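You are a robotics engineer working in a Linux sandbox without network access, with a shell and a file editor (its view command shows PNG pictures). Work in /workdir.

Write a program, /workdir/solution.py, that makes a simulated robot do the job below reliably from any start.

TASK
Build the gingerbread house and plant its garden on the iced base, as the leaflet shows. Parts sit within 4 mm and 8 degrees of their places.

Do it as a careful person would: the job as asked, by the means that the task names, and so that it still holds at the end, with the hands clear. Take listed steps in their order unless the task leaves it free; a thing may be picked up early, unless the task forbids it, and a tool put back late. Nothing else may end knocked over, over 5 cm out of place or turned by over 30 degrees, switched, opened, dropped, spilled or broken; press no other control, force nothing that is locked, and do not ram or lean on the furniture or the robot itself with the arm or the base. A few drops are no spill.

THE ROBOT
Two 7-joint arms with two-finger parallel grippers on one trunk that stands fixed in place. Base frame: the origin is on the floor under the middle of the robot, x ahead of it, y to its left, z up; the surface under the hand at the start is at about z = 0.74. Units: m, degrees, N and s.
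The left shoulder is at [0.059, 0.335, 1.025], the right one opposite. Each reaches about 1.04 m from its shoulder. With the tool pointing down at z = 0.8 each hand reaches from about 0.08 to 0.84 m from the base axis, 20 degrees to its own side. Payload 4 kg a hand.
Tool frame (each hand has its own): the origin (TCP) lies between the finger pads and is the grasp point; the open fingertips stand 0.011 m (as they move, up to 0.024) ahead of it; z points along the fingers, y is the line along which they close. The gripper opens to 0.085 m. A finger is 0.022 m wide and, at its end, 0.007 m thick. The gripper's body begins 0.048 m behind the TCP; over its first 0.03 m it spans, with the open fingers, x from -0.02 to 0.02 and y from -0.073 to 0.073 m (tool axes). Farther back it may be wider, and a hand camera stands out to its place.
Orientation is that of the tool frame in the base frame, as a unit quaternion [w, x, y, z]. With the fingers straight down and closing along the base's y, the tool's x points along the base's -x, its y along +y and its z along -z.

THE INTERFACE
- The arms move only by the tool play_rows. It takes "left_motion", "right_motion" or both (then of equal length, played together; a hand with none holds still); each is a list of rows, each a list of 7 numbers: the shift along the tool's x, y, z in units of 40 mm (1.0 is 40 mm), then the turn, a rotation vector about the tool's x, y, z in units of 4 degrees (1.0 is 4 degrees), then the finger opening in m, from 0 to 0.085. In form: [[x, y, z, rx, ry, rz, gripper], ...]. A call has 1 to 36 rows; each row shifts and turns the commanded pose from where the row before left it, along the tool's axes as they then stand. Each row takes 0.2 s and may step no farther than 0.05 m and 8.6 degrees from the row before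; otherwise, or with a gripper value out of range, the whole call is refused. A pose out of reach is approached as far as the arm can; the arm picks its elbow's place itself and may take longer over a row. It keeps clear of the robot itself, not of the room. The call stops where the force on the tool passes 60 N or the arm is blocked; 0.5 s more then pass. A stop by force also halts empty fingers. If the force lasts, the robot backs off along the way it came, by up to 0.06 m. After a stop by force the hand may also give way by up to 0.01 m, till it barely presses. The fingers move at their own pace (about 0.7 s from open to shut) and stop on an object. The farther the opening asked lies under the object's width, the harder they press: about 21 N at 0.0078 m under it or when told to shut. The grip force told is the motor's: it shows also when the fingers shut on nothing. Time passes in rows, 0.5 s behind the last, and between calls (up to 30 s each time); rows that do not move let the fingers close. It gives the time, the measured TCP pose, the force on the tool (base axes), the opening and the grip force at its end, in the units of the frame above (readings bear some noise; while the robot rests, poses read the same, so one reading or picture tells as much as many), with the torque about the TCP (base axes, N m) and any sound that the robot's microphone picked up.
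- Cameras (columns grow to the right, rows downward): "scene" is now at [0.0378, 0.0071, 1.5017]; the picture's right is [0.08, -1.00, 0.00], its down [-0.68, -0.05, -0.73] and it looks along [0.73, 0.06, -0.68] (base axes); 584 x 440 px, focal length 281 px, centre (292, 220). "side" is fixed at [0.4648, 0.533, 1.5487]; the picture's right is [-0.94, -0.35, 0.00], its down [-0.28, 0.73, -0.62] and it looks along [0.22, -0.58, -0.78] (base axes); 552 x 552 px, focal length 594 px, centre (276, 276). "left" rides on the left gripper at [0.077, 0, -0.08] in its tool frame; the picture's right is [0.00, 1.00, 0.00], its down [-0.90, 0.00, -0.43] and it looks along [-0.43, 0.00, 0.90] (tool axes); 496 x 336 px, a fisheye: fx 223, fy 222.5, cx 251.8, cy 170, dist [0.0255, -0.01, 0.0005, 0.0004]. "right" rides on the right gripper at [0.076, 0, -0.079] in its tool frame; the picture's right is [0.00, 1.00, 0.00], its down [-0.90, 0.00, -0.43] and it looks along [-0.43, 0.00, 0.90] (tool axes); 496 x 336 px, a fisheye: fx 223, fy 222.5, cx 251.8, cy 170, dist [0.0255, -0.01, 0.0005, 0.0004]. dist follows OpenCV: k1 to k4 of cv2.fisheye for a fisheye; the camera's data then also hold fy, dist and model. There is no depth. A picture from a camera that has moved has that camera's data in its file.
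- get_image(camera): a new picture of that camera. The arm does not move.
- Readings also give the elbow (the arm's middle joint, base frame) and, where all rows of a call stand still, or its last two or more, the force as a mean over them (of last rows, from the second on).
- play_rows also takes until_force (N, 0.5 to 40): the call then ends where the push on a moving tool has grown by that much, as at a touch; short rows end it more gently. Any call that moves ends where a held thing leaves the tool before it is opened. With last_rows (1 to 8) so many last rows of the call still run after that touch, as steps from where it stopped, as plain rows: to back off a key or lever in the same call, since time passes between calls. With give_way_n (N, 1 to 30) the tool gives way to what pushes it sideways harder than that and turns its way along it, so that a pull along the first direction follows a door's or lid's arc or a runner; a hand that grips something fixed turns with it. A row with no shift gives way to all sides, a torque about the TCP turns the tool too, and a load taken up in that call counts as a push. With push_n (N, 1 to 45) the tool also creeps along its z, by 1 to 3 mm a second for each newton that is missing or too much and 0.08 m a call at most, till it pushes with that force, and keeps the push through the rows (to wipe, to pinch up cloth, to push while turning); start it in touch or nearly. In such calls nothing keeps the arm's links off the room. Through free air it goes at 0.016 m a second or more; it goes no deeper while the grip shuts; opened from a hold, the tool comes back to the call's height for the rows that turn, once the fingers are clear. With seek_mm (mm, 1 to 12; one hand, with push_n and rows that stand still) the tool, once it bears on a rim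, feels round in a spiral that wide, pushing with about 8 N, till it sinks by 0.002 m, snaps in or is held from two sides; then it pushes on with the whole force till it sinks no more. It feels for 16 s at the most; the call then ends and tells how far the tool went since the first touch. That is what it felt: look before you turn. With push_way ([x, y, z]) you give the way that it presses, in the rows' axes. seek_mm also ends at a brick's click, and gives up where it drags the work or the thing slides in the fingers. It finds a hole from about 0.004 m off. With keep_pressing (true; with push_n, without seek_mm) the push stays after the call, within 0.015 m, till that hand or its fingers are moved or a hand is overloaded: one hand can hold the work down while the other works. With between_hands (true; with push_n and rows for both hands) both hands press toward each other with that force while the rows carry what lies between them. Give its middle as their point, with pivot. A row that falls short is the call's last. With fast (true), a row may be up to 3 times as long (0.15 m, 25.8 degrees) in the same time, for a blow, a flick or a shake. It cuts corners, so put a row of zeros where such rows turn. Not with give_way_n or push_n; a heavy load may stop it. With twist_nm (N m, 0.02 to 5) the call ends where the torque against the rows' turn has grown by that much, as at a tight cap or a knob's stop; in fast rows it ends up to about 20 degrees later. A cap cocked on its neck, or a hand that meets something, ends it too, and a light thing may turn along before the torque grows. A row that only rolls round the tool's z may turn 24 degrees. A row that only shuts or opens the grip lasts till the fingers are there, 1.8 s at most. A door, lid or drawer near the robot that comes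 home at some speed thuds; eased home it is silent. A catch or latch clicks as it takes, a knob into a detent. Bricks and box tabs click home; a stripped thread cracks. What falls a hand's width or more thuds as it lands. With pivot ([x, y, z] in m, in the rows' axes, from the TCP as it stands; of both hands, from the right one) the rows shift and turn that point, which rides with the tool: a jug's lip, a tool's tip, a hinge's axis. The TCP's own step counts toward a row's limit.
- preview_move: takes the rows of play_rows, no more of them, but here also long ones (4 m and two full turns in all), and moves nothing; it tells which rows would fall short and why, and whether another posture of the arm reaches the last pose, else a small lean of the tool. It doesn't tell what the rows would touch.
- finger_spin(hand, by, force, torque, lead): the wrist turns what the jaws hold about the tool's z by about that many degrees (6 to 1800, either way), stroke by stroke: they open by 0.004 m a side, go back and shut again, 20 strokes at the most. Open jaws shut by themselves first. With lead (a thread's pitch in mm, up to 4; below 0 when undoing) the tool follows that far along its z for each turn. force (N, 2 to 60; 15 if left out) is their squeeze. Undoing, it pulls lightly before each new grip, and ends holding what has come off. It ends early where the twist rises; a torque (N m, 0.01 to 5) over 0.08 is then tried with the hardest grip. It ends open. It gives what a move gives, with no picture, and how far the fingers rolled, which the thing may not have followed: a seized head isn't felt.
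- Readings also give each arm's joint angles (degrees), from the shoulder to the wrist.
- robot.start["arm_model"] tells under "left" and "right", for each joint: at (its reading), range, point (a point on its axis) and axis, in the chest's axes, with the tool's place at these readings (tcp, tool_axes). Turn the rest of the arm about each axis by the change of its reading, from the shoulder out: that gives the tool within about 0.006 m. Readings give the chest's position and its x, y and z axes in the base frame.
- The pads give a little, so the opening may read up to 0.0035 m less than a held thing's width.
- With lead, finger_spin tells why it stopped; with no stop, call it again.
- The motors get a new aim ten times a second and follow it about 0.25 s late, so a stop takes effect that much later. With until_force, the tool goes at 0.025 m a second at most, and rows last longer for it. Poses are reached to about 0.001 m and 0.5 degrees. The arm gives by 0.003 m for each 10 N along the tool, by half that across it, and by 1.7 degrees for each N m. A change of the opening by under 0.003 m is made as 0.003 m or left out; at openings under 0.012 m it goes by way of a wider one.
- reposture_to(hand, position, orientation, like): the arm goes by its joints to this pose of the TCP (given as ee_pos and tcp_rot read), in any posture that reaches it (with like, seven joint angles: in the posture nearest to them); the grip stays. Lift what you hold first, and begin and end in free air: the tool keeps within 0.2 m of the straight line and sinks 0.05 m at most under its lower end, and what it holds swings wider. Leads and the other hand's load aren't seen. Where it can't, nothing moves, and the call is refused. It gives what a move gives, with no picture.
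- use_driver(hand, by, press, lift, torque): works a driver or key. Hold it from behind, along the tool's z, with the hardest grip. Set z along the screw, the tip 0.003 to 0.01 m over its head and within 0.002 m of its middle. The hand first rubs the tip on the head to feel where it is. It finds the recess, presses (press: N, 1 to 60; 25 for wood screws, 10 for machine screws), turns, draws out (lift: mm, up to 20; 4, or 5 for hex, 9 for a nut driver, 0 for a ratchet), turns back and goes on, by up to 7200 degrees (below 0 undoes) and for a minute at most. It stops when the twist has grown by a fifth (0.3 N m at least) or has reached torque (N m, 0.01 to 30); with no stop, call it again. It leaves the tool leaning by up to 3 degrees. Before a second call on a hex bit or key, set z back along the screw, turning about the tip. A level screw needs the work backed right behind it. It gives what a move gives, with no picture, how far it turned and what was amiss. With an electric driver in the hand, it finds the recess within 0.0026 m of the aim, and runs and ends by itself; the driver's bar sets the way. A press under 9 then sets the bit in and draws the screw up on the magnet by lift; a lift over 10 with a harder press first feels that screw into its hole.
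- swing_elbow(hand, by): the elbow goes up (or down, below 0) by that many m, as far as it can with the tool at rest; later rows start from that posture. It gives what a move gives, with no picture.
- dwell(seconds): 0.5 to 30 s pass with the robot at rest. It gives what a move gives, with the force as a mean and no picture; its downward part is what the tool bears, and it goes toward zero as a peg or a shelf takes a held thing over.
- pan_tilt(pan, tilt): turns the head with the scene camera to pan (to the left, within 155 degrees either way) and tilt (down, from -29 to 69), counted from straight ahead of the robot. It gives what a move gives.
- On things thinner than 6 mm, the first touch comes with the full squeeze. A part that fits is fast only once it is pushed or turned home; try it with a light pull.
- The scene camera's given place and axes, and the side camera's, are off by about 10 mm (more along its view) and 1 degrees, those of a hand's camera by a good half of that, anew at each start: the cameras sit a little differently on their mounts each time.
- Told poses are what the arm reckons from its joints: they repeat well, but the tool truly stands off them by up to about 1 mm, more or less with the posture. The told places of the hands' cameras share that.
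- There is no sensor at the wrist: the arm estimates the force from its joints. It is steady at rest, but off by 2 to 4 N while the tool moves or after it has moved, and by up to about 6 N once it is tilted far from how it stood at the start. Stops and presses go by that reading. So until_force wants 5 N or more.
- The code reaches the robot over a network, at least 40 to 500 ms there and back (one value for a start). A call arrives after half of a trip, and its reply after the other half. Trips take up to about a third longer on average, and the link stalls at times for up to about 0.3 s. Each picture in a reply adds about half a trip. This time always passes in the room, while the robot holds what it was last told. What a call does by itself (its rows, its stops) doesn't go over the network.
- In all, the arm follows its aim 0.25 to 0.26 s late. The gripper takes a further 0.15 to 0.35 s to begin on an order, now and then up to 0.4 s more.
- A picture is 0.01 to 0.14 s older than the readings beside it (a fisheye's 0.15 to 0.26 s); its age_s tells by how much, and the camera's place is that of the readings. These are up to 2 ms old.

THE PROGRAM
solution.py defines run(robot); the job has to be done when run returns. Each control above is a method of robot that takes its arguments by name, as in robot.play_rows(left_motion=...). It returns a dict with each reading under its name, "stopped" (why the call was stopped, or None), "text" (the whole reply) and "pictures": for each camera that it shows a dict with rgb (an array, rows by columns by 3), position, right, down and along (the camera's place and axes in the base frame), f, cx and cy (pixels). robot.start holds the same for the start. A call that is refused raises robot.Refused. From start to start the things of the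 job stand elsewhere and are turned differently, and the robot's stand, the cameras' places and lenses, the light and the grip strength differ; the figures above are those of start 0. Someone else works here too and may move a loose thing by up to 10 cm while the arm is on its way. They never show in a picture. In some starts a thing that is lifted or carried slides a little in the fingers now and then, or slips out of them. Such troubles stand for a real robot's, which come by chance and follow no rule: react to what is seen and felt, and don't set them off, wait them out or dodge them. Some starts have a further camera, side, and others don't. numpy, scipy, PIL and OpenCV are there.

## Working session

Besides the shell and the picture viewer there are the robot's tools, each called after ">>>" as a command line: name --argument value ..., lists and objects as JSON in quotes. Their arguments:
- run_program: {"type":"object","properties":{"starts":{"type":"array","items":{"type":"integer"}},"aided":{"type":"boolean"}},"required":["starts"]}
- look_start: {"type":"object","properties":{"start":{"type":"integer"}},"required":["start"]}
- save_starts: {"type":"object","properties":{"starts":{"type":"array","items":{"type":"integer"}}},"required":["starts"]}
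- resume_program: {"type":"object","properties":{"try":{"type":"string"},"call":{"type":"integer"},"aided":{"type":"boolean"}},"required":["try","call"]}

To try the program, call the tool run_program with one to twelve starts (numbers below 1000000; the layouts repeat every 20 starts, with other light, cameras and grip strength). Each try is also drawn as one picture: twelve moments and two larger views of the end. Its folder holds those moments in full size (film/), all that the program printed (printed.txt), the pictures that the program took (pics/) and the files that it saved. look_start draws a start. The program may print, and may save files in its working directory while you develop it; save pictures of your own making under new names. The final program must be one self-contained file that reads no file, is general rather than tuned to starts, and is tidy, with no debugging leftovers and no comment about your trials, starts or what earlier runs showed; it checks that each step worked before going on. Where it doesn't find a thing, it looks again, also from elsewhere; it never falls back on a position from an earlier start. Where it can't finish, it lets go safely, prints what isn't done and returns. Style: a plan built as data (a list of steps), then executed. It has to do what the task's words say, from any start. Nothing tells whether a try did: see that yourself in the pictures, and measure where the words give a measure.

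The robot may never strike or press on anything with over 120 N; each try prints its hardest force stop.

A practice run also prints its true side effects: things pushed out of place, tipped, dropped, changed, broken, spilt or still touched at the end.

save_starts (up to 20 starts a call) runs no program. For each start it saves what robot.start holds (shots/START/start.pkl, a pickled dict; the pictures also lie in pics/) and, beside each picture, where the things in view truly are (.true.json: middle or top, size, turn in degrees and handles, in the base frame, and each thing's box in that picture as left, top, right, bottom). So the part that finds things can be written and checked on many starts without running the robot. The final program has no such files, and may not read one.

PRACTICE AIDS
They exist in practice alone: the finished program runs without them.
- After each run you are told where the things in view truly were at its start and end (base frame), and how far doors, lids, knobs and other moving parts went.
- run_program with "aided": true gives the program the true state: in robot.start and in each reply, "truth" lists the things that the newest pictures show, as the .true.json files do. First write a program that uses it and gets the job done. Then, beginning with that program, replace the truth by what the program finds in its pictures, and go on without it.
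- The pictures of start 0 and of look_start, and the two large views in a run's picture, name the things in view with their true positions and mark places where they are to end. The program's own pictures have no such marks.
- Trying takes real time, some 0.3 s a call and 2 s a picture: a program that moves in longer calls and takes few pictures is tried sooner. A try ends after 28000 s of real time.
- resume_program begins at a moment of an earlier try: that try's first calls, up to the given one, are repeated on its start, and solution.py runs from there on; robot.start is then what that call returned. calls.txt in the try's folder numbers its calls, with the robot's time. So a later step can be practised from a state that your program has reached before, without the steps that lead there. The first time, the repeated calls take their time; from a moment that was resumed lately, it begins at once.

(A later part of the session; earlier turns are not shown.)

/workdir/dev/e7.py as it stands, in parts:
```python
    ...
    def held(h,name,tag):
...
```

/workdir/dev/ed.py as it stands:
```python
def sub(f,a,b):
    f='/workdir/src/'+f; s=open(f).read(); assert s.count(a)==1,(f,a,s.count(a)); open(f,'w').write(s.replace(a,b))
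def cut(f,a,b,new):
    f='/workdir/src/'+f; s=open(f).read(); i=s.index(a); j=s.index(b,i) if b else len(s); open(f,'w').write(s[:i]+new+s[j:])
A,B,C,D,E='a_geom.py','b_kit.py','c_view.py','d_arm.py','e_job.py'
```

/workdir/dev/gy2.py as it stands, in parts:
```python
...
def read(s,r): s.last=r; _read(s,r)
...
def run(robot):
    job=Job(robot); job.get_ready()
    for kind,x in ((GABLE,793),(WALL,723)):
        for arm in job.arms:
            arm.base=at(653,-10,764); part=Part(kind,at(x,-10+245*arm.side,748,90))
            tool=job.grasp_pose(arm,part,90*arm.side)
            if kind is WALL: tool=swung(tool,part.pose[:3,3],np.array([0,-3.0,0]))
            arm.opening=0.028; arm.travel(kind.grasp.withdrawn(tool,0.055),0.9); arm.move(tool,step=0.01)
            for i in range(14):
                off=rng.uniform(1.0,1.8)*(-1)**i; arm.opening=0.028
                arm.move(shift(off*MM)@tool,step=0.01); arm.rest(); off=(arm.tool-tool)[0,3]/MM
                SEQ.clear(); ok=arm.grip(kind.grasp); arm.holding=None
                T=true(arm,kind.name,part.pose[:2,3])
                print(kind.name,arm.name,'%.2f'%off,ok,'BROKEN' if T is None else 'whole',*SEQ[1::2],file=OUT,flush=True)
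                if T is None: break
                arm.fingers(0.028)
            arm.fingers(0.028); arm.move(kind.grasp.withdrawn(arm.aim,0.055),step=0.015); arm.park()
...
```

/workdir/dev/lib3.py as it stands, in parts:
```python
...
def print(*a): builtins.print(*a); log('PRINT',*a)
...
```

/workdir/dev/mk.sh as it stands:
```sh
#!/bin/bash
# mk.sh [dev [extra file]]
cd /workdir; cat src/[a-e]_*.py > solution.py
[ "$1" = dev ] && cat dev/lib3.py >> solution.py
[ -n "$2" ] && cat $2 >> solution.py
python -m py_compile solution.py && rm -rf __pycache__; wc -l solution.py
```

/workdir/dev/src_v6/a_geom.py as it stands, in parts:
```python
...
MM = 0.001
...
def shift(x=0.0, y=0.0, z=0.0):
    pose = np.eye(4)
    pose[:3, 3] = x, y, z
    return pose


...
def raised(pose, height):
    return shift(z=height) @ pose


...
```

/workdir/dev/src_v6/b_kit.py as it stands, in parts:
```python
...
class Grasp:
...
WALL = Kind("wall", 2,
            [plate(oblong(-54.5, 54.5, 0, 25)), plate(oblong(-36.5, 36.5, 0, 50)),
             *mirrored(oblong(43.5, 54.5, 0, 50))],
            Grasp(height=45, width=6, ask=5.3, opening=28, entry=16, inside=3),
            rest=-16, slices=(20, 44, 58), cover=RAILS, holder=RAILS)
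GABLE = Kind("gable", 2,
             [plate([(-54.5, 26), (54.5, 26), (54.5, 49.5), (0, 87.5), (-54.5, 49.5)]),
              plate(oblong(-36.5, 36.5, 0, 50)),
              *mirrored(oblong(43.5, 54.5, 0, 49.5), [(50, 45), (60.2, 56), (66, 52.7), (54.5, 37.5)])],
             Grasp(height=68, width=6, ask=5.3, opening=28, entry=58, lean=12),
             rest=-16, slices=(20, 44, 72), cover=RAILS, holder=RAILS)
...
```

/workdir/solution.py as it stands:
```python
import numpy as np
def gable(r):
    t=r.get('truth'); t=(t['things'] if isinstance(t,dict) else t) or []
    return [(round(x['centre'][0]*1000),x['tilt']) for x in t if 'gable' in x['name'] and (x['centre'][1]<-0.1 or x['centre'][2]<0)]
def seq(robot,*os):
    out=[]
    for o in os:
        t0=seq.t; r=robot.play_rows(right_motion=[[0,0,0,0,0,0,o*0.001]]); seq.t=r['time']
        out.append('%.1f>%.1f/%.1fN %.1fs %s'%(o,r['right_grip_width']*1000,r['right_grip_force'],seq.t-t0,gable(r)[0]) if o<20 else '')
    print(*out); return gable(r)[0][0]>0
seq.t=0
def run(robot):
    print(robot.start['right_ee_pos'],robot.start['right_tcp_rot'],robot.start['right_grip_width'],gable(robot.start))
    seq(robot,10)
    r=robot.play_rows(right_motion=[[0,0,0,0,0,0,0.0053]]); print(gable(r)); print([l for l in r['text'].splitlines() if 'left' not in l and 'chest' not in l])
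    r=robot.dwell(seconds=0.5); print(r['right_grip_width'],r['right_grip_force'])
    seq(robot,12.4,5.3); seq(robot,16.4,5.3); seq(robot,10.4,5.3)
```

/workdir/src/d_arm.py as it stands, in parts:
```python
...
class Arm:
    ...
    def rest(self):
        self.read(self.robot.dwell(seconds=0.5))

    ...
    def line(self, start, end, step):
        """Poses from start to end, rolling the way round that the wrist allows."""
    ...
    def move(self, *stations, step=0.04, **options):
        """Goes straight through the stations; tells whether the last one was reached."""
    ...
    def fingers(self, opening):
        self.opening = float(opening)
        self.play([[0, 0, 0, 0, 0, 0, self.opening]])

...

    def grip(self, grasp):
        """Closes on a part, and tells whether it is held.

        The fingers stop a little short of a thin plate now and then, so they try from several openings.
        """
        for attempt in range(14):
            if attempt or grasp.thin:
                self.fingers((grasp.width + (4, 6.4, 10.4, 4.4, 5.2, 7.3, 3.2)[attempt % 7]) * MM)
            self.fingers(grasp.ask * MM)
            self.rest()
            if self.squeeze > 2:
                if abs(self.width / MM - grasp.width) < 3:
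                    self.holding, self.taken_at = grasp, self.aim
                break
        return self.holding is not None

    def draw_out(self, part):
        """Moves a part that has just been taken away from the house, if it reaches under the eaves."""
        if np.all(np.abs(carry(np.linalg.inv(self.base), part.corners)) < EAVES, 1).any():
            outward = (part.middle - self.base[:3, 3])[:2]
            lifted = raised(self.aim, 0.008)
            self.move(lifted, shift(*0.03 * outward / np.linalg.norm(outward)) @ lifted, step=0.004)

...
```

>>> resume_program --try "064_start154" --call 219 --aided true

```text
start 154: the program ran to its end; ended at 290 s after 9 calls; force stops 0; side effects: house gable1 broken; picture: runs/065_start154/film.png
truly, at the start (base frame, m): gingerbread wall middle [0.723, 0.235, 0.773], turned -90.0 degrees; gingerbread gable middle [0.793, 0.235, 0.792], turned -90.0 degrees; gingerbread roof middle [0.648, 0.235, 0.759], turned 0.0 degrees; gingerbread wall middle [0.723, -0.255, 0.773], turned -90.0 degrees; gingerbread gable middle [0.793, -0.255, 0.792], turned -90.0 degrees; gingerbread roof middle [0.648, -0.255, 0.759], turned 0.0 degrees; peppermint stick middle [0.799, -0.01, 0.764], turned 0.0 degrees; sugar tree middle [0.568, 0.155, 0.78], turned -90.0 degrees; sugar tree middle [0.568, 0.251, 0.78], turned -90.0 degrees; sugar tree middle [0.568, -0.25, 0.78], turned -90.0 degrees; orange lollipop middle [0.568, 0.203, 0.78], turned -90.0 degrees; orange lollipop middle [0.568, -0.31, 0.78], turned -90.0 degrees; red toadstool middle [0.568, 0.299, 0.771], turned -90.0 degrees; red toadstool middle [0.568, -0.19, 0.771], turned -90.0 degrees; iced base middle [0.653, -0.01, 0.759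], turned -90.0 degrees; green work board middle [0.683, -0.01, 0.752], turned -90.0 degrees
truly, at the end (base frame, m): gingerbread wall middle [0.653, 0.03, 0.789], turned 180.0 degrees; gingerbread gable middle [0.793, 0.235, 0.792], turned -90.0 degrees; gingerbread roof middle [0.648, 0.235, 0.759], turned 0.0 degrees; gingerbread wall middle [0.652, -0.05, 0.789], turned 0.0 degrees; gingerbread gable middle [-14.306, -8.094, -59.956], turned -90.0 degrees; gingerbread roof middle [0.648, -0.255, 0.759], turned 0.0 degrees; peppermint stick middle [0.799, -0.01, 0.764], turned 0.0 degrees; sugar tree middle [0.568, 0.155, 0.78], turned -90.0 degrees; sugar tree middle [0.568, 0.251, 0.78], turned -90.0 degrees; sugar tree middle [0.568, -0.25, 0.78], turned -90.0 degrees; orange lollipop middle [0.568, 0.203, 0.78], turned -90.0 degrees; orange lollipop middle [0.568, -0.31, 0.78], turned -90.0 degrees; red toadstool middle [0.568, 0.299, 0.771], turned -90.0 degrees; red toadstool middle [0.568, -0.19, 0.771], turned -90.0 degrees; gingerbread leaflet middle [0.973, -0.089, 0.873], turned -91.0 degrees; green work board middle [0.683, -0.01, 0.752], turned -90.0 degrees
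[0.7894, -0.2545, 0.8165] [-0.046, 0.7, 0.706, 0.094] 0.0281 [(793, 0)]
10.0>9.9/0.0N 281.0s (792, 1)
[(-14306, 4)]
['time: 282.6', 'right_ee_pos: [0.7893, -0.2545, 0.8164]', 'right_tcp_rot: [-0.046, 0.7, 0.706, 0.094]', 'right_ft_force: [-0.3, -0.7, -2.1]', 'right_mean force: [-0.17, -0.68, -2.21]', 'right_wrist_torque: [0.06, -0.01, 0.11]', 'right_grip_width: 0.0028', 'right_grip_force: 17.2', 'right_joint angles: [-2.0, 71.7, -15.4, 26.7, 3.4, 77.9, 87.5]', 'right_elbow: [0.459, -0.3488, 1.1579]', "right joints allow a turn about the tool's z of: [270.0, -90.0]", 'head pan, tilt: [-0.1, 47.9]', 'heard: crash']
0.006 0.1
12.4>12.0/0.0N 3.8s (-14306, 4) 5.3>6.0/0.0N 1.2s (-14306, 4)
16.4>16.1/0.0N 1.1s (-14306, 4) 5.3>6.0/0.2N 1.2s (-14306, 4)
10.4>9.9/0.0N 1.0s (-14306, 4) 5.3>4.4/0.1N 1.1s (-14306, 4)
```

```bash
cd /workdir && for s in 921 922; do echo $s; awk '$1=="air"{printf "%.2f pre %.2f w0 %.1f ask %.2f -> %.1f  moved %.1f  err %.1f t %.1f\n",$6-$7,$5,$6,$7,$8,$6-$8,$8-$7,$10}' runs/058_start$s/grips.txt | sort -n; done
```

```text
921
2.67 pre 9.26 w0 8.7 ask 6.03 -> 5.7  moved 3.0  err -0.3 t 1.3
2.95 pre 9.08 w0 8.4 ask 5.45 -> 4.8  moved 3.6  err -0.7 t 1.2
3.33 pre 9.36 w0 9.3 ask 5.97 -> 6.0  moved 3.3  err 0.0 t 1.3
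3.58 pre 9.67 w0 9.6 ask 6.02 -> 5.1  moved 4.5  err -0.9 t 1.4
3.81 pre 10.22 w0 9.9 ask 6.09 -> 5.1  moved 4.8  err -1.0 t 1.2
3.92 pre 9.98 w0 9.9 ask 5.98 -> 6.9  moved 3.0  err 0.9 t 1.6
4.13 pre 9.89 w0 9.9 ask 5.77 -> 6.3  moved 3.6  err 0.5 t 1.3
4.17 pre 9.20 w0 9.6 ask 5.43 -> 4.8  moved 4.8  err -0.6 t 1.3
4.22 pre 10.10 w0 9.9 ask 5.68 -> 4.8  moved 5.1  err -0.9 t 1.6
4.26 pre 9.33 w0 9.9 ask 5.64 -> 6.0  moved 3.9  err 0.4 t 1.6
4.40 pre 10.33 w0 10.5 ask 6.10 -> 6.9  moved 3.6  err 0.8 t 1.4
4.63 pre 10.53 w0 9.9 ask 5.27 -> 4.5  moved 5.4  err -0.8 t 2.0
4.83 pre 11.21 w0 10.8 ask 5.97 -> 5.7  moved 5.1  err -0.3 t 1.2
5.00 pre 10.46 w0 10.5 ask 5.50 -> 4.8  moved 5.7  err -0.7 t 1.0
5.06 pre 10.94 w0 10.8 ask 5.74 -> 6.0  moved 4.8  err 0.3 t 1.2
5.15 pre 10.26 w0 10.5 ask 5.35 -> 4.5  moved 6.0  err -0.8 t 1.0
5.38 pre 11.31 w0 11.1 ask 5.72 -> 6.0  moved 5.1  err 0.3 t 1.0
5.72 pre 11.22 w0 11.1 ask 5.38 -> 6.3  moved 4.8  err 0.9 t 1.1
6.00 pre 11.28 w0 11.7 ask 5.70 -> 5.7  moved 6.0  err 0.0 t 1.1
6.07 pre 12.32 w0 12.0 ask 5.93 -> 6.3  moved 5.7  err 0.4 t 1.1
6.43 pre 11.80 w0 12.0 ask 5.57 -> 6.3  moved 5.7  err 0.7 t 0.9
6.82 pre 12.62 w0 12.3 ask 5.48 -> 4.8  moved 7.5  err -0.7 t 1.1
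7.48 pre 13.22 w0 13.5 ask 6.02 -> 5.7  moved 7.8  err -0.3 t 1.1
7.53 pre 12.38 w0 12.9 ask 5.37 -> 5.7  moved 7.2  err 0.3 t 1.0
8.08 pre 13.57 w0 13.5 ask 5.42 -> 5.1  moved 8.4  err -0.3 t 1.2
8.52 pre 14.25 w0 14.1 ask 5.58 -> 6.0  moved 8.1  err 0.4 t 1.2
8.71 pre 13.93 w0 14.1 ask 5.39 -> 6.0  moved 8.1  err 0.6 t 1.2
8.88 pre 13.63 w0 14.1 ask 5.22 -> 6.0  moved 8.1  err 0.8 t 1.2
9.54 pre 15.98 w0 15.6 ask 6.06 -> 5.7  moved 9.9  err -0.4 t 1.0
9.60 pre 15.23 w0 15.6 ask 6.00 -> 5.1  moved 10.5  err -0.9 t 1.2
9.80 pre 15.27 w0 15.3 ask 5.50 -> 6.3  moved 9.0  err 0.8 t 1.2
9.88 pre 15.67 w0 15.9 ask 6.02 -> 6.0  moved 9.9  err -0.0 t 1.2
10.15 pre 15.54 w0 15.9 ask 5.75 -> 6.0  moved 9.9  err 0.2 t 1.1
10.18 pre 16.25 w0 15.9 ask 5.72 -> 6.0  moved 9.9  err 0.3 t 1.1
10.69 pre 16.24 w0 16.5 ask 5.81 -> 5.1  moved 11.4  err -0.7 t 1.1
11.01 pre 16.89 w0 17.1 ask 6.09 -> 6.3  moved 10.8  err 0.2 t 1.2
11.09 pre 15.93 w0 16.5 ask 5.41 -> 4.8  moved 11.7  err -0.6 t 1.2
11.12 pre 16.46 w0 16.5 ask 5.38 -> 4.8  moved 11.7  err -0.6 t 1.5
11.55 pre 16.47 w0 16.8 ask 5.25 -> 5.7  moved 11.1  err 0.5 t 1.2
11.63 pre 16.90 w0 17.1 ask 5.47 -> 4.5  moved 12.6  err -1.0 t 1.2
922
3.87 pre 10.21 w0 9.9 ask 6.03 -> 6.9  moved 3.0  err 0.9 t 1.5
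4.32 pre 10.16 w0 10.4 ask 6.08 -> 5.6  moved 4.8  err -0.5 t 1.5
4.55 pre 10.17 w0 9.9 ask 5.35 -> 5.2  moved 4.7  err -0.1 t 1.4
4.68 pre 9.49 w0 9.9 ask 5.22 -> 4.3  moved 5.6  err -0.9 t 1.6
4.79 pre 10.19 w0 10.4 ask 5.61 -> 5.2  moved 5.2  err -0.4 t 1.5
4.89 pre 10.74 w0 10.8 ask 5.91 -> 6.0  moved 4.8  err 0.1 t 1.1
5.04 pre 10.55 w0 10.8 ask 5.76 -> 6.0  moved 4.8  err 0.2 t 1.0
5.11 pre 10.88 w0 10.8 ask 5.69 -> 5.6  moved 5.2  err -0.1 t 1.1
5.12 pre 11.34 w0 11.2 ask 6.08 -> 6.9  moved 4.3  err 0.8 t 1.1
5.47 pre 11.36 w0 10.8 ask 5.33 -> 6.0  moved 4.8  err 0.7 t 1.2
5.75 pre 11.07 w0 11.2 ask 5.45 -> 6.4  moved 4.8  err 1.0 t 1.2
5.76 pre 11.53 w0 11.6 ask 5.84 -> 5.6  moved 6.0  err -0.2 t 0.9
5.83 pre 11.47 w0 11.6 ask 5.77 -> 4.8  moved 6.8  err -1.0 t 1.2
6.27 pre 11.89 w0 11.6 ask 5.33 -> 5.2  moved 6.4  err -0.1 t 1.0
6.63 pre 12.29 w0 12.0 ask 5.37 -> 6.0  moved 6.0  err 0.6 t 1.2
6.64 pre 11.77 w0 12.0 ask 5.36 -> 6.0  moved 6.0  err 0.6 t 1.2
6.72 pre 11.94 w0 12.5 ask 5.78 -> 6.4  moved 6.1  err 0.6 t 1.1
6.79 pre 11.89 w0 12.0 ask 5.21 -> 6.0  moved 6.0  err 0.8 t 1.1
6.89 pre 12.72 w0 12.7 ask 5.81 -> 6.0  moved 6.7  err 0.2 t 1.1
6.96 pre 13.21 w0 12.7 ask 5.74 -> 6.0  moved 6.7  err 0.3 t 1.2
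7.08 pre 12.95 w0 12.5 ask 5.42 -> 5.2  moved 7.3  err -0.2 t 0.9
7.57 pre 12.98 w0 13.6 ask 6.03 -> 6.9  moved 6.7  err 0.9 t 1.1
7.84 pre 13.67 w0 13.6 ask 5.76 -> 5.2  moved 8.4  err -0.6 t 1.1
8.05 pre 13.75 w0 14.0 ask 5.95 -> 6.4  moved 7.6  err 0.5 t 1.2
8.53 pre 13.88 w0 14.0 ask 5.47 -> 6.0  moved 8.0  err 0.5 t 1.1
8.69 pre 14.35 w0 14.4 ask 5.71 -> 4.8  moved 9.6  err -0.9 t 1.2
8.79 pre 13.73 w0 14.0 ask 5.21 -> 4.1  moved 9.9  err -1.1 t 1.0
8.81 pre 14.53 w0 14.4 ask 5.59 -> 5.2  moved 9.2  err -0.4 t 1.1
8.96 pre 14.22 w0 14.4 ask 5.44 -> 4.8  moved 9.6  err -0.6 t 1.2
9.39 pre 15.30 w0 14.8 ask 5.41 -> 6.0  moved 8.8  err 0.6 t 1.2
9.64 pre 15.29 w0 15.3 ask 5.66 -> 4.8  moved 10.5  err -0.9 t 1.1
9.66 pre 14.69 w0 15.3 ask 5.64 -> 6.4  moved 8.9  err 0.8 t 1.2
9.78 pre 15.42 w0 15.3 ask 5.52 -> 6.4  moved 8.9  err 0.9 t 1.1
9.94 pre 16.19 w0 15.5 ask 5.56 -> 5.6  moved 9.9  err 0.0 t 1.2
10.06 pre 15.56 w0 15.5 ask 5.44 -> 5.6  moved 9.9  err 0.2 t 1.4
10.22 pre 15.40 w0 15.5 ask 5.28 -> 5.6  moved 9.9  err 0.3 t 1.1
11.46 pre 16.77 w0 17.2 ask 5.74 -> 6.0  moved 11.2  err 0.3 t 1.2
11.46 pre 16.85 w0 16.8 ask 5.34 -> 5.6  moved 11.2  err 0.3 t 1.2
11.94 pre 16.96 w0 17.6 ask 5.66 -> 5.2  moved 12.4  err -0.5 t 1.2
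11.96 pre 16.57 w0 17.2 ask 5.24 -> 6.0  moved 11.2  err 0.8 t 1.1
```

```bash
cd /workdir && python3 - <<'E'
import glob,numpy as np,cv2
ims=[]
for s in ('921','922','923'):
    im=np.full((330,1300,3),255,np.uint8)
    for d in range(3,13): x=int((d-2.5)*130); cv2.line(im,(x,0),(x,330),(220,220,220)); cv2.putText(im,str(d),(x+2,325),0,0.4,(0,0,0))
    for e in (-1,-.5,0,.5,1): y=int(165-e*100); cv2.line(im,(0,y),(1300,y),(220,220,220)); cv2.putText(im,str(e),(2,y),0,0.4,(0,0,0))
    for l in open(f'runs/058_start{s}/grips.txt'):
        a=l.split(); j=int(a[2]); off,pre,w0,ask,w,f,t=map(float,a[3:10])
        if f>9: L=w; c=(0,0,0)
        elif a[0]=='air' or w>6.1: L=w; c=(0,160,0) if j or a[0]=='air' else (0,200,200)
        elif f>1: L=6-f/3.8; c=(255,0,0) if j else (255,0,255)
        else: L=6.0; c=(160,160,160) if j else (120,160,255)
        cv2.circle(im,(int((w0-ask-2.5)*130),int(165-np.clip(L-ask,-1.5,1.5)*100)),3 if f<9 else 6,c,-1)
    ims.append(im)
cv2.imwrite('v/lat.png',np.vstack(ims))
E
```

```text
(no output)
```

View /workdir/v/lat.png

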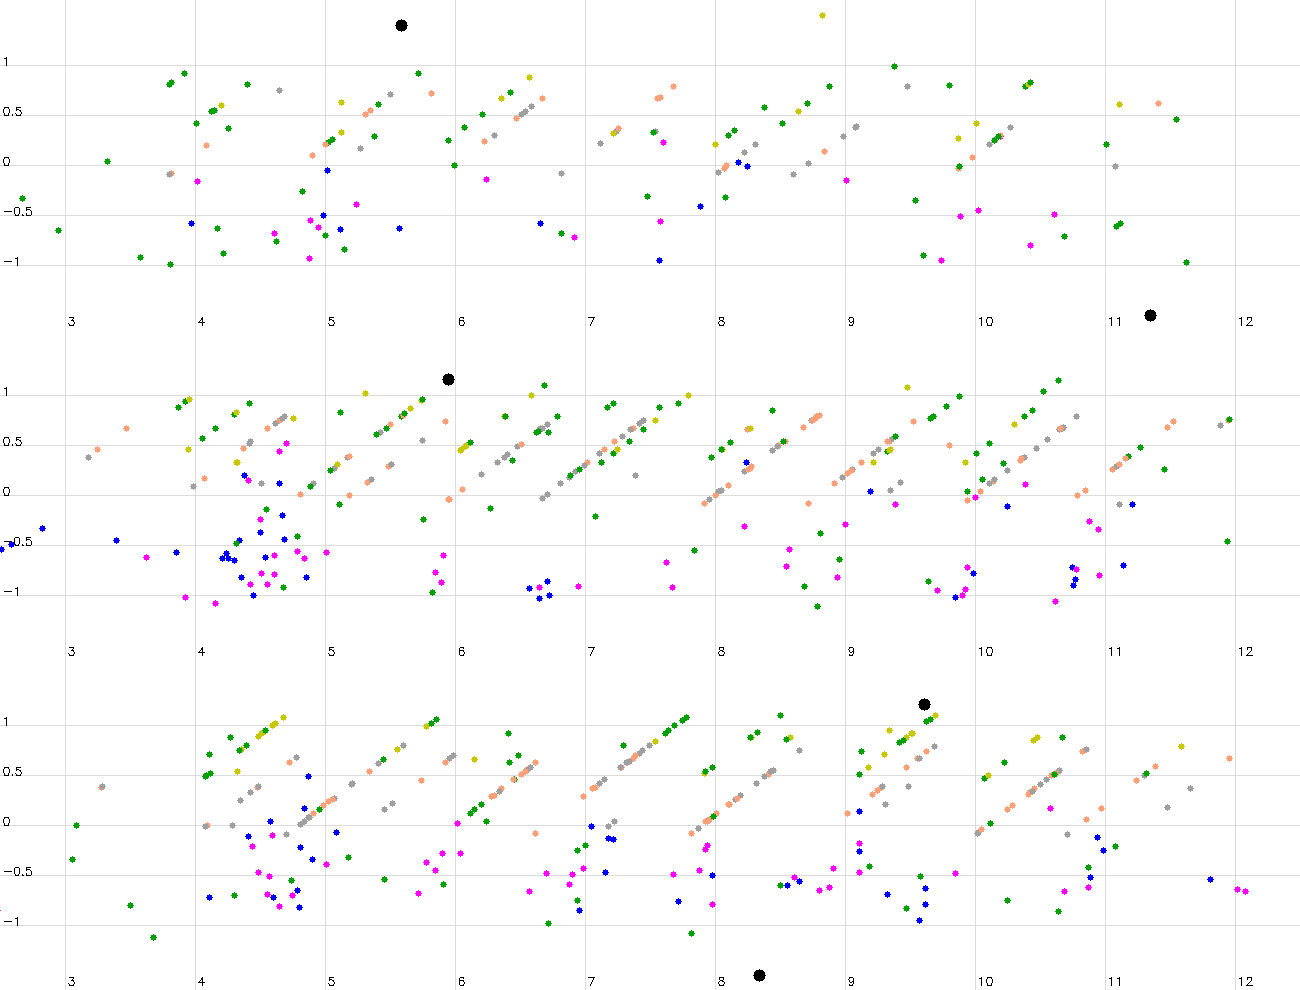

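```bash
cd /workdir && cat > dev/gy5.py <<'E'

def run(robot):
    rng=np.random.default_rng(2); arm=Arm(robot,'right'); tool=arm.tool; F=open('grips.txt','w'); worst=0
    for i in range(22):
        off=rng.uniform(0,0.7)*(-1)**i*(i>0); arm.opening=0.028
        if i: arm.move(raised(shift(off*MM)@tool,0.003),shift(off*MM)@tool); arm.rest()
        out=['%.1f'%((arm.tool-tool)[0,3]/MM)]
        for k in range(14):
            arm.fingers(rng.uniform(11,16)*MM); arm.fingers(5.9*MM); out.append('%.1f/%.1f'%(arm.width/MM,arm.squeeze))
            if arm.squeeze>0.9: break
        out.append('|'); worst=max(worst,arm.squeeze)
        for k in range(2*(worst<10)):
            arm.fingers(0.028); arm.fingers(0.010); arm.fingers(5.3*MM); out.append('%.1f/%.1f'%(arm.width/MM,arm.squeeze)); worst=max(worst,arm.squeeze)
        print(*out)
        if worst>10: break
        arm.fingers(0.028)
E
dev/mk.sh "" dev/gy5.py
```

```text
1367 solution.py
```

>>> resume_program --try "064_start154" --call 219

```text
start 154: the program ran to its end; ended at 745 s after 392 calls; force stops 0; side effects: none; picture: runs/066_start154/film.png
truly, at the start (base frame, m): gingerbread wall middle [0.723, 0.235, 0.773], turned -90.0 degrees; gingerbread gable middle [0.793, 0.235, 0.792], turned -90.0 degrees; gingerbread roof middle [0.648, 0.235, 0.759], turned 0.0 degrees; gingerbread wall middle [0.723, -0.255, 0.773], turned -90.0 degrees; gingerbread gable middle [0.793, -0.255, 0.792], turned -90.0 degrees; gingerbread roof middle [0.648, -0.255, 0.759], turned 0.0 degrees; peppermint stick middle [0.799, -0.01, 0.764], turned 0.0 degrees; sugar tree middle [0.568, 0.155, 0.78], turned -90.0 degrees; sugar tree middle [0.568, 0.251, 0.78], turned -90.0 degrees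; sugar tree middle [0.568, -0.25, 0.78], turned -90.0 degrees; orange lollipop middle [0.568, 0.203, 0.78], turned -90.0 degrees; orange lollipop middle [0.568, -0.31, 0.78], turned -90.0 degrees; red toadstool middle [0.568, 0.299, 0.771], turned -90.0 degrees; red toadstool middle [0.568, -0.19, 0.771], turned -90.0 degrees; iced base middle [0.653, -0.01, 0.759], turned -90.0 degrees; green work board middle [0.683, -0.01, 0.752], turned -90.0 degrees
truly, at the end (base frame, m): gingerbread wall middle [0.653, 0.03, 0.789], turned 180.0 degrees; gingerbread gable middle [0.793, 0.235, 0.792], turned -90.0 degrees; gingerbread roof middle [0.648, 0.235, 0.759], turned 0.0 degrees; gingerbread wall middle [0.653, -0.05, 0.789], turned 0.0 degrees; gingerbread gable middle [0.793, -0.256, 0.792], turned -90.0 degrees; gingerbread roof middle [0.648, -0.255, 0.759], turned 0.0 degrees; peppermint stick middle [0.799, -0.01, 0.764], turned 0.0 degrees; sugar tree middle [0.568, 0.155, 0.78], turned -90.0 degrees; sugar tree middle [0.568, 0.251, 0.78], turned -90.0 degrees; sugar tree middle [0.568, -0.25, 0.78], turned -90.0 degrees; orange lollipop middle [0.568, 0.203, 0.78], turned -90.0 degrees; orange lollipop middle [0.568, -0.31, 0.78], turned -90.0 degrees; red toadstool middle [0.568, 0.299, 0.771], turned -90.0 degrees; red toadstool middle [0.568, -0.19, 0.771], turned -90.0 degrees; gingerbread leaflet middle [0.973, -0.089, 0.873], turned -91.0 degrees; green work board middle [0.683, -0.01, 0.752], turned -90.0 degrees
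0.0 6.0/0.0 6.4/0.0 6.9/0.0 6.0/1.1 | 6.0/0.1 6.0/0.7
-0.5 6.0/0.0 6.0/0.0 6.4/0.0 6.0/1.6 | 6.0/0.6 6.0/0.5
0.3 6.0/0.3 6.4/0.1 6.9/0.0 6.0/1.2 | 6.0/0.8 6.0/0.5
0.0 6.0/0.1 6.0/0.0 6.4/0.0 6.0/1.5 | 6.0/0.2 6.0/3.4
0.7 6.0/0.4 6.0/0.1 6.4/0.0 6.0/2.0 | 6.0/0.2 6.0/2.0
-0.8 6.0/0.6 6.0/0.2 6.4/0.1 6.0/2.8 | 6.0/0.7 6.0/1.6
0.5 6.0/0.0 6.4/0.1 6.4/0.1 6.0/2.1 | 6.0/2.7 6.0/1.4
-0.3 6.0/0.1 6.0/0.1 6.4/0.0 6.9/0.0 6.0/0.2 6.0/0.2 6.0/0.0 6.4/0.1 6.0/1.9 | 6.0/0.3 6.0/0.9
0.1 6.0/0.0 6.0/0.1 6.4/0.0 6.0/2.5 | 6.0/0.3 6.0/0.0
-0.3 6.4/0.1 6.0/2.8 | 6.0/0.9 6.0/0.0
0.6 6.4/0.2 6.9/0.0 6.0/2.4 | 6.0/2.8 6.0/1.5
-0.4 6.0/0.2 6.0/0.1 6.4/0.2 6.0/2.5 | 6.0/0.2 6.0/1.1
0.6 6.0/0.3 6.4/0.1 6.4/0.2 6.0/1.6 | 6.0/0.0 6.0/3.5
0.3 6.0/0.1 6.0/0.0 6.4/0.1 6.0/2.3 | 6.0/1.0 6.0/2.0
0.8 6.0/0.0 6.4/0.0 6.9/0.1 6.0/0.6 6.0/0.1 6.4/0.2 6.4/0.1 6.0/0.9 6.0/0.1 6.0/0.0 6.4/0.0 6.0/2.7 | 6.0/0.0 6.0/4.1
0.1 6.0/0.0 6.0/0.0 6.4/0.1 6.9/0.0 6.0/0.8 6.0/0.1 6.0/0.0 6.4/0.2 6.0/1.4 | 6.0/1.9 6.0/0.6
0.7 6.0/0.4 6.4/0.0 6.0/2.0 | 6.0/0.8 6.0/1.9
-0.3 6.0/0.2 6.0/0.0 6.4/0.1 6.0/2.4 | 6.0/0.0 6.0/1.6
0.6 6.0/0.1 6.0/0.0 6.4/0.0 6.0/1.8 | 6.0/0.5 6.0/3.4
-0.3 6.0/0.4 6.0/0.0 6.4/0.1 6.0/2.0 | 6.0/0.2 6.0/0.1
1.3 6.4/0.1 6.0/2.5 | 6.0/0.2 6.0/0.0
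0.4 6.4/0.1 6.0/1.8 | 6.0/0.1 6.0/2.0
```

```bash
cd /workdir && for s in 921 922 923; do awk '$1=="air"{printf "%s%.1f ",($10>1.25?"w":""),$8}END{print ""}' runs/058_start$s/grips.txt; done; for s in 921 922 923; do echo $s; cut -d' ' -f6- runs/059_start$s/grips.txt | sed -n '15,21p'; done
```

```text
5.1 6.3 6.3 5.1 4.5 w6.9 w6.3 4.8 5.7 5.1 6.3 4.8 6.0 w4.5 4.5 5.1 6.3 4.8 w6.0 6.0 w4.8 6.0 5.7 5.7 w4.8 5.7 4.8 6.0 6.0 5.7 w5.1 w6.9 5.7 w4.8 6.0 6.0 6.3 w5.7 w6.0 6.0 
6.0 w4.3 6.4 5.2 w5.2 6.4 4.8 5.6 6.9 6.0 6.0 6.4 4.8 6.0 6.0 6.0 6.0 6.0 6.0 5.6 5.6 5.2 6.0 6.4 6.9 5.6 w5.6 5.2 4.1 w5.2 6.0 6.4 4.8 6.0 w6.9 5.2 4.8 5.6 w5.6 5.2 
w6.5 w5.5 5.5 5.3 4.8 5.5 w5.3 w6.7 5.5 5.3 w6.5 5.3 4.3 5.3 6.0 6.5 6.7 w5.3 6.7 5.5 w4.3 6.7 6.0 5.5 5.5 w6.0 6.5 4.8 5.5 5.3 6.0 4.3 4.8 6.0 6.0 6.5 5.3 6.0 6.5 4.8 
921
7.3>8.1/0.1 7.3>8.1/0.1 7.3>6.3/0.7 5.6>6.0/2.9
7.3>8.1/0.0 7.3>7.5/0.1 6.8>7.2/0.0 6.5>6.9/0.2 6.2>6.0/1.9
7.3>8.1/0.1 7.3>8.4/0.1 7.3>8.1/0.1 7.3>6.9/0.3 6.2>7.2/0.0 6.2>6.3/0.2 5.6>6.0/1.5 5.3>6.0/0.4 5.3>6.0/2.7
7.3>8.1/0.1 7.3>8.1/0.1 7.3>8.1/0.1 7.3>6.9/0.5 6.2>6.9/0.1 6.2>6.0/1.1 5.3>6.0/1.8 5.3>6.3/1.7 5.3>6.0/5.2
7.3>8.1/0.2 7.3>6.3/0.2 5.6>6.0/2.6
7.3>8.1/0.1 7.3>6.3/0.5 5.6>6.0/2.5
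7.3>6.9/0.1 6.2>6.0/1.8 5.3>6.0/0.2 5.3>6.0/0.1 5.3>6.0/5.8
922
7.3>7.1/0.1 6.4>7.1/0.0 6.4>6.4/0.3 5.7>6.0/5.1
7.3>8.0/0.2 7.3>7.6/0.2 6.9>7.6/0.0 6.9>7.6/0.0 6.9>7.6/0.1 6.9>7.1/0.1 6.4>7.1/0.1 6.4>6.4/0.3 6.2>6.0/2.1
7.3>8.0/0.0 7.3>6.4/0.3 5.7>6.0/4.1
7.3>8.0/0.0 7.3>7.1/0.1 6.4>6.4/0.4 5.7>6.9/0.0 5.7>6.0/3.1
7.3>8.0/0.1 7.3>6.4/0.0 5.7>6.0/4.3
7.3>8.0/0.0 7.3>6.9/0.3 6.2>6.0/2.7 5.3>6.0/0.0 5.3>6.0/6.0
7.3>8.0/0.0 7.3>8.0/0.0 7.3>8.0/0.1 7.3>7.6/0.0 6.9>7.1/0.1 6.4>6.4/0.0 5.7>6.4/0.3 5.7>6.4/0.1 5.7>6.0/3.2
923
7.3>7.2/0.1 6.5>6.7/0.0 6.0>6.0/0.3 5.3>6.0/0.1 5.3>6.0/2.6
7.3>7.9/0.0 7.2>6.5/0.1 5.8>6.0/2.5
7.3>7.9/0.1 7.2>7.9/0.1 7.2>7.9/0.0 7.2>7.7/0.0 7.0>7.2/0.1 6.5>6.5/0.2 5.8>6.0/0.7 5.3>6.0/0.0 5.3>6.0/4.8
7.3>7.9/0.0 7.2>7.9/0.1 7.2>7.9/0.1 7.2>6.7/0.3 6.0>6.5/0.1 5.8>6.0/2.4
7.3>7.9/0.1 7.2>7.9/0.1 7.2>6.5/0.1 5.8>6.0/2.8
7.3>7.9/0.1 7.2>7.9/0.1 7.2>6.5/0.6 5.8>6.0/3.5
7.3>7.9/0.0 7.2>7.2/0.3 6.5>6.5/0.4 5.8>6.7/0.0 5.8>6.0/1.5
```

```bash
cd /workdir && grep -h "grip #" runs/*/log.txt | awk '$5>7{print int($7)}' | sort -n | uniq -c | tr '\n' ';'; python3 - <<'E'
exec(open('dev/ed.py').read())
cut(D,'    def grip(self, grasp):','    def draw_out(','''    def grip(self, grasp):
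        """Closes on a part, and tells whether it is held.

        The fingers end up to a millimetre off the opening asked, so they try from several openings. Held up
        that far short, they would press with full force, so a plate is first squared up with the lightest touch.
        """
        square = not grasp.thin
        for attempt in range(28):
            if attempt or grasp.thin:
                self.fingers((grasp.width + (6.4, 4.4, 10.4, 5.2, 4, 7.3, 3.2)[attempt % 7]) * MM)
            self.fingers((grasp.ask if square else grasp.width - 0.1) * MM)
            self.rest()
            width = self.width / MM
            if self.squeeze > 2.3 and abs(width - grasp.width) < 3:
                self.holding, self.taken_at = grasp, self.aim
            if self.squeeze > 2.3 or width < grasp.ask:
                break
            square = square or (self.squeeze > 0.9 and width < grasp.width + 0.2)
        return self.holding is not None

''')
sub(B,'Grasp(height=45, width=6, ask=5.3,','Grasp(height=45, width=6, ask=5.45,')
sub(B,'Grasp(height=68, width=6, ask=5.3,','Grasp(height=68, width=6, ask=5.45,')
s=open('dev/gy2.py').read()
s=s.replace("off=rng.uniform(1.0,1.8)*(-1)**i","off=rng.uniform(0.1,0.8)*(-1)**i").replace("arm.move(shift(off*MM)@tool,step=0.01)","arm.move(raised(shift(off*MM)@tool,0.004),shift(off*MM)@tool)").replace("((GABLE,793),(WALL,723))","((GABLE,793),)").replace("range(14)","range(12)")
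open('dev/gy2.py','w').write(s)
E
dev/mk.sh "" dev/gy2.py
```

```text
      1 3;      1 4;     19 5;     62 6;     62 7;     89 8;     77 9;     69 10;     51 11;     30 12;     23 13;     21 14;     24 15;     14 16;      3 17;      4 18;      1 20;1386 solution.py
```

>>> run_program --starts '[154,921,923,924]' --aided true

```text
start 154: the program ran to its end; ended at 802 s after 683 calls; force stops 0; side effects: none; picture: runs/067_start154/film.png
truly, at the start (base frame, m): gingerbread wall middle [0.723, 0.235, 0.773], turned -90.0 degrees; gingerbread gable middle [0.793, 0.235, 0.792], turned -90.0 degrees; gingerbread roof middle [0.648, 0.235, 0.759], turned 0.0 degrees; gingerbread wall middle [0.723, -0.255, 0.773], turned -90.0 degrees; gingerbread gable middle [0.793, -0.255, 0.792], turned -90.0 degrees; gingerbread roof middle [0.648, -0.255, 0.759], turned 0.0 degrees; peppermint stick middle [0.799, -0.01, 0.764], turned 0.0 degrees; sugar tree middle [0.568, 0.155, 0.78], turned -90.0 degrees; sugar tree middle [0.568, 0.251, 0.78], turned -90.0 degrees; sugar tree middle [0.568, -0.25, 0.78], turned -90.0 degrees; orange lollipop middle [0.568, 0.203, 0.78], turned -90.0 degrees; orange lollipop middle [0.568, -0.31, 0.78], turned -90.0 degrees; red toadstool middle [0.568, 0.299, 0.771], turned -90.0 degrees; red toadstool middle [0.568, -0.19, 0.771], turned -90.0 degrees; iced base middle [0.653, -0.01, 0.759], turned -90.0 degrees; green work board middle [0.683, -0.01, 0.752], turned -90.0 degrees
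truly, at the end (base frame, m): gingerbread wall middle [0.723, 0.235, 0.773], turned -90.0 degrees; gingerbread gable middle [0.794, 0.235, 0.792], turned -90.0 degrees; gingerbread roof middle [0.648, 0.235, 0.759], turned 0.0 degrees; gingerbread wall middle [0.723, -0.255, 0.773], turned -90.0 degrees; gingerbread gable middle [0.793, -0.255, 0.792], turned -90.0 degrees; gingerbread roof middle [0.648, -0.255, 0.759], turned 0.0 degrees; peppermint stick middle [0.799, -0.01, 0.764], turned 0.0 degrees; sugar tree middle [0.568, 0.155, 0.78], turned -90.0 degrees; sugar tree middle [0.568, 0.251, 0.78], turned -90.0 degrees; sugar tree middle [0.568, -0.25, 0.78], turned -90.0 degrees; orange lollipop middle [0.568, 0.203, 0.78], turned -90.0 degrees; orange lollipop middle [0.568, -0.31, 0.78], turned -90.0 degrees; red toadstool middle [0.568, 0.299, 0.771], turned -90.0 degrees; red toadstool middle [0.568, -0.19, 0.771], turned -90.0 degrees

start 921: the program ran to its end; ended at 488 s after 413 calls; force stops 0; side effects: none; picture: runs/067_start921/film.png
truly, at the start (base frame, m): gingerbread wall middle [0.723, 0.235, 0.773], turned -90.0 degrees; gingerbread gable middle [0.793, 0.235, 0.792], turned -90.0 degrees; gingerbread roof middle [0.648, 0.235, 0.759], turned 0.0 degrees; gingerbread wall middle [0.723, -0.255, 0.773], turned -90.0 degrees; gingerbread gable middle [0.793, -0.255, 0.792], turned -90.0 degrees; gingerbread roof middle [0.648, -0.255, 0.759], turned 0.0 degrees; peppermint stick middle [0.799, -0.01, 0.764], turned 0.0 degrees; sugar tree middle [0.568, 0.155, 0.78], turned -90.0 degrees; sugar tree middle [0.568, 0.251, 0.78], turned -90.0 degrees; sugar tree middle [0.568, -0.25, 0.78], turned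 -90.0 degrees; orange lollipop middle [0.568, 0.203, 0.78], turned -90.0 degrees; orange lollipop middle [0.568, -0.31, 0.78], turned -90.0 degrees; red toadstool middle [0.568, 0.299, 0.771], turned -90.0 degrees; red toadstool middle [0.568, -0.19, 0.771], turned -90.0 degrees; iced base middle [0.653, -0.01, 0.759], turned -90.0 degrees; green work board middle [0.683, -0.01, 0.752], turned -90.0 degrees
truly, at the end (base frame, m): gingerbread wall middle [0.723, 0.235, 0.773], turned -90.0 degrees; gingerbread gable middle [0.783, 0.235, 0.791], turned -90.0 degrees; gingerbread roof middle [0.648, 0.235, 0.759], turned 0.0 degrees; gingerbread wall middle [0.723, -0.255, 0.773], turned -90.0 degrees; gingerbread gable middle [0.794, -0.255, 0.792], turned -90.0 degrees; gingerbread roof middle [0.648, -0.255, 0.759], turned 0.0 degrees; peppermint stick middle [0.799, -0.01, 0.764], turned 0.0 degrees; sugar tree middle [0.568, 0.155, 0.78], turned -90.0 degrees; sugar tree middle [0.568, 0.251, 0.78], turned -90.0 degrees; sugar tree middle [0.568, -0.25, 0.78], turned -90.0 degrees; orange lollipop middle [0.568, 0.203, 0.78], turned -90.0 degrees; orange lollipop middle [0.568, -0.31, 0.78], turned -90.0 degrees; red toadstool middle [0.568, 0.299, 0.771], turned -90.0 degrees; red toadstool middle [0.568, -0.19, 0.771], turned -90.0 degrees

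start 923: the program ran to its end; ended at 532 s after 440 calls; force stops 0; side effects: none; picture: runs/067_start923/film.png
truly, at the start (base frame, m): gingerbread wall middle [0.723, 0.235, 0.773], turned -90.0 degrees; gingerbread gable middle [0.793, 0.235, 0.792], turned -90.0 degrees; gingerbread roof middle [0.648, 0.235, 0.759], turned 0.0 degrees; gingerbread wall middle [0.723, -0.255, 0.773], turned -90.0 degrees; gingerbread gable middle [0.793, -0.255, 0.792], turned -90.0 degrees; gingerbread roof middle [0.648, -0.255, 0.759], turned 0.0 degrees; peppermint stick middle [0.799, -0.01, 0.764], turned 0.0 degrees; sugar tree middle [0.568, 0.155, 0.78], turned -90.0 degrees; sugar tree middle [0.568, 0.251, 0.78], turned -90.0 degrees; sugar tree middle [0.568, -0.25, 0.78], turned -90.0 degrees; orange lollipop middle [0.568, 0.203, 0.78], turned -90.0 degrees; orange lollipop middle [0.568, -0.31, 0.78], turned -90.0 degrees; red toadstool middle [0.568, 0.299, 0.771], turned -90.0 degrees; red toadstool middle [0.568, -0.19, 0.771], turned -90.0 degrees
truly, at the end (base frame, m): gingerbread wall middle [0.723, 0.235, 0.773], turned -90.0 degrees; gingerbread gable middle [0.794, 0.234, 0.792], turned -90.0 degrees; gingerbread roof middle [0.648, 0.235, 0.759], turned 0.0 degrees; gingerbread wall middle [0.723, -0.255, 0.773], turned -90.0 degrees; gingerbread gable middle [0.794, -0.255, 0.792], turned -90.0 degrees; gingerbread roof middle [0.648, -0.255, 0.759], turned 0.0 degrees; peppermint stick middle [0.799, -0.01, 0.764], turned 0.0 degrees; sugar tree middle [0.568, 0.155, 0.78], turned -90.0 degrees; sugar tree middle [0.568, 0.251, 0.78], turned -90.0 degrees; sugar tree middle [0.568, -0.25, 0.78], turned -90.0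 degrees; orange lollipop middle [0.568, 0.203, 0.78], turned -90.0 degrees; orange lollipop middle [0.568, -0.31, 0.78], turned -90.0 degrees; red toadstool middle [0.568, 0.299, 0.771], turned -90.0 degrees; red toadstool middle [0.568, -0.19, 0.771], turned -90.0 degrees

start 924: the program ran to its end; ended at 769 s after 512 calls; force stops 0; side effects: none; picture: runs/067_start924/film.png
truly, at the start (base frame, m): gingerbread wall middle [0.723, 0.235, 0.773], turned -90.0 degrees; gingerbread gable middle [0.793, 0.235, 0.792], turned -90.0 degrees; gingerbread roof middle [0.648, 0.235, 0.759], turned 0.0 degrees; gingerbread wall middle [0.723, -0.255, 0.773], turned -90.0 degrees; gingerbread gable middle [0.793, -0.255, 0.792], turned -90.0 degrees; gingerbread roof middle [0.648, -0.255, 0.759], turned 0.0 degrees; peppermint stick middle [0.799, -0.01, 0.764], turned 0.0 degrees; sugar tree middle [0.568, 0.155, 0.78], turned -90.0 degrees; sugar tree middle [0.568, 0.251, 0.78], turned -90.0 degrees; sugar tree middle [0.568, -0.25, 0.78], turned -90.0 degrees; orange lollipop middle [0.568, 0.203, 0.78], turned -90.0 degrees; orange lollipop middle [0.568, -0.31, 0.78], turned -90.0 degrees; red toadstool middle [0.568, 0.299, 0.771], turned -90.0 degrees; red toadstool middle [0.568, -0.19, 0.771], turned -90.0 degrees; iced base middle [0.653, -0.01, 0.759], turned -90.0 degrees; green work board middle [0.683, -0.01, 0.752], turned -90.0 degrees
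truly, at the end (base frame, m): gingerbread wall middle [0.723, 0.235, 0.773], turned -90.0 degrees; gingerbread gable middle [0.794, 0.235, 0.792], turned -90.0 degrees; gingerbread roof middle [0.648, 0.235, 0.759], turned 0.0 degrees; gingerbread wall middle [0.723, -0.255, 0.773], turned -90.0 degrees; gingerbread gable middle [0.787, -0.255, 0.792], turned -90.0 degrees; gingerbread roof middle [0.648, -0.255, 0.759], turned 0.0 degrees; peppermint stick middle [0.799, -0.01, 0.764], turned 0.0 degrees; sugar tree middle [0.568, 0.155, 0.78], turned -90.0 degrees; sugar tree middle [0.568, 0.251, 0.78], turned -90.0 degrees; sugar tree middle [0.568, -0.25, 0.78], turned -90.0 degrees; orange lollipop middle [0.568, 0.203, 0.78], turned -90.0 degrees; orange lollipop middle [0.568, -0.31, 0.78], turned -90.0 degrees; red toadstool middle [0.568, 0.299, 0.771], turned -90.0 degrees; red toadstool middle [0.568, -0.19, 0.771], turned -90.0 degrees
```

```bash
cd /workdir; cat runs/067*/grips.txt | awk '{print $1,$2,$4,$5}' | sort | uniq -c; for d in runs/067*; do echo $d; awk '{print NF-5}' $d/grips.txt | sort -n | tr '\n' ' '; echo; awk '{n=split($NF,a,"/"); print a[n]}' $d/grips.txt | sort -n | tr '\n' ' '; echo; done; grep -h -E "BROKEN|False|/[1-3][0-9]\." runs/067*/grips.txt | cut -c1-300
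```

```text
     48 gable left True whole
     48 gable right True whole
runs/067_start154
2 3 3 5 5 5 5 5 5 6 6 7 7 8 9 10 12 12 12 13 13 14 15 17 
2.2 2.4 2.4 2.5 2.6 2.7 2.7 2.9 2.9 3.0 3.1 3.1 3.2 3.2 3.2 3.3 3.3 3.5 3.5 3.6 3.6 3.6 3.7 3.8 
runs/067_start921
1 2 2 2 2 3 4 4 4 4 4 5 5 5 5 5 6 6 6 6 6 6 7 9 
2.0 2.7 2.7 2.7 2.8 3.1 3.2 3.2 3.3 3.3 3.3 3.4 3.5 3.5 3.6 3.7 3.8 3.8 4.2 4.7 5.0 5.1 5.4 5.8 
runs/067_start923
1 2 3 3 3 3 4 4 4 4 4 5 5 5 5 5 5 6 6 7 7 7 8 12 
2.3 2.3 2.6 2.8 2.9 3.0 3.1 3.1 3.2 3.3 3.4 3.4 3.4 3.7 3.7 3.8 4.0 4.0 4.1 4.2 4.2 4.3 4.4 5.3 
runs/067_start924
2 3 3 3 3 4 4 4 5 5 5 5 6 6 6 6 6 7 7 9 9 10 12 12 
2.4 2.5 2.7 2.8 2.8 2.8 2.9 3.0 3.1 3.1 3.3 3.3 3.3 3.4 3.6 3.8 3.8 3.9 4.0 4.0 4.1 4.4 4.6 4.8 
```

```bash
cd /workdir; python3 - <<'E'
import glob,re,collections
tot=0
for f in sorted(glob.glob('runs/*/log.txt')):
    s=open(f).read(); inj='INJ' in s
    for m in re.finditer(r'== ((?:left|right) wall|(?:back|front) gable).*?(?=\n==|\Z)',s,re.S):
        n=m[0].count('grip #'); tot+=1
        if n>1: print(f[5:-8],m[1],n,'INJ' in m[0],re.findall(r'end_shift \d+ (\S+)',m[0]))
print(tot)
E
grep -h end_shift runs/0[4-6]*/log.txt | awk '{print int($3)}' | sort -n | uniq -c | tr '\n' ';'; cat dev/inj1.py | head -30
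```

```text
026_start112 back gable 5 True []
027_start112 back gable 6 True ['2.1', '0.5', '1.4']
028_start117 left wall 2 False ['0.2', '1.2']
260
     65 0;     41 1;     25 2;      6 3;

# ======== injection: the place is off at the first try
import os
_seat=Job.seat; _rng=np.random.default_rng(int.from_bytes(os.urandom(4),'little')); _seen=set()
def seat(s,arm,kind,place,wary):
    if STATE['step'] not in _seen:
        _seen.add(STATE['step']); a=_rng.uniform(0,2*np.pi); r=_rng.uniform(1.5,2.6) if kind.grasp.thin else _rng.uniform(2,3.6)
        if kind is WALL: e=(_rng.uniform(-1,1),r*np.sign(np.sin(a)))
        else: e=(r*np.cos(a),r*np.sin(a))
        if kind in(ROOF,STICK): e=(_rng.choice([-6,6]),0) if kind is STICK else (0,_rng.choice([-6,6]))
        log('    INJECT',kind.name,np.array(e)); place=place@at(*e)
    return _seat(s,arm,kind,place,wary)
Job.seat=seat
```

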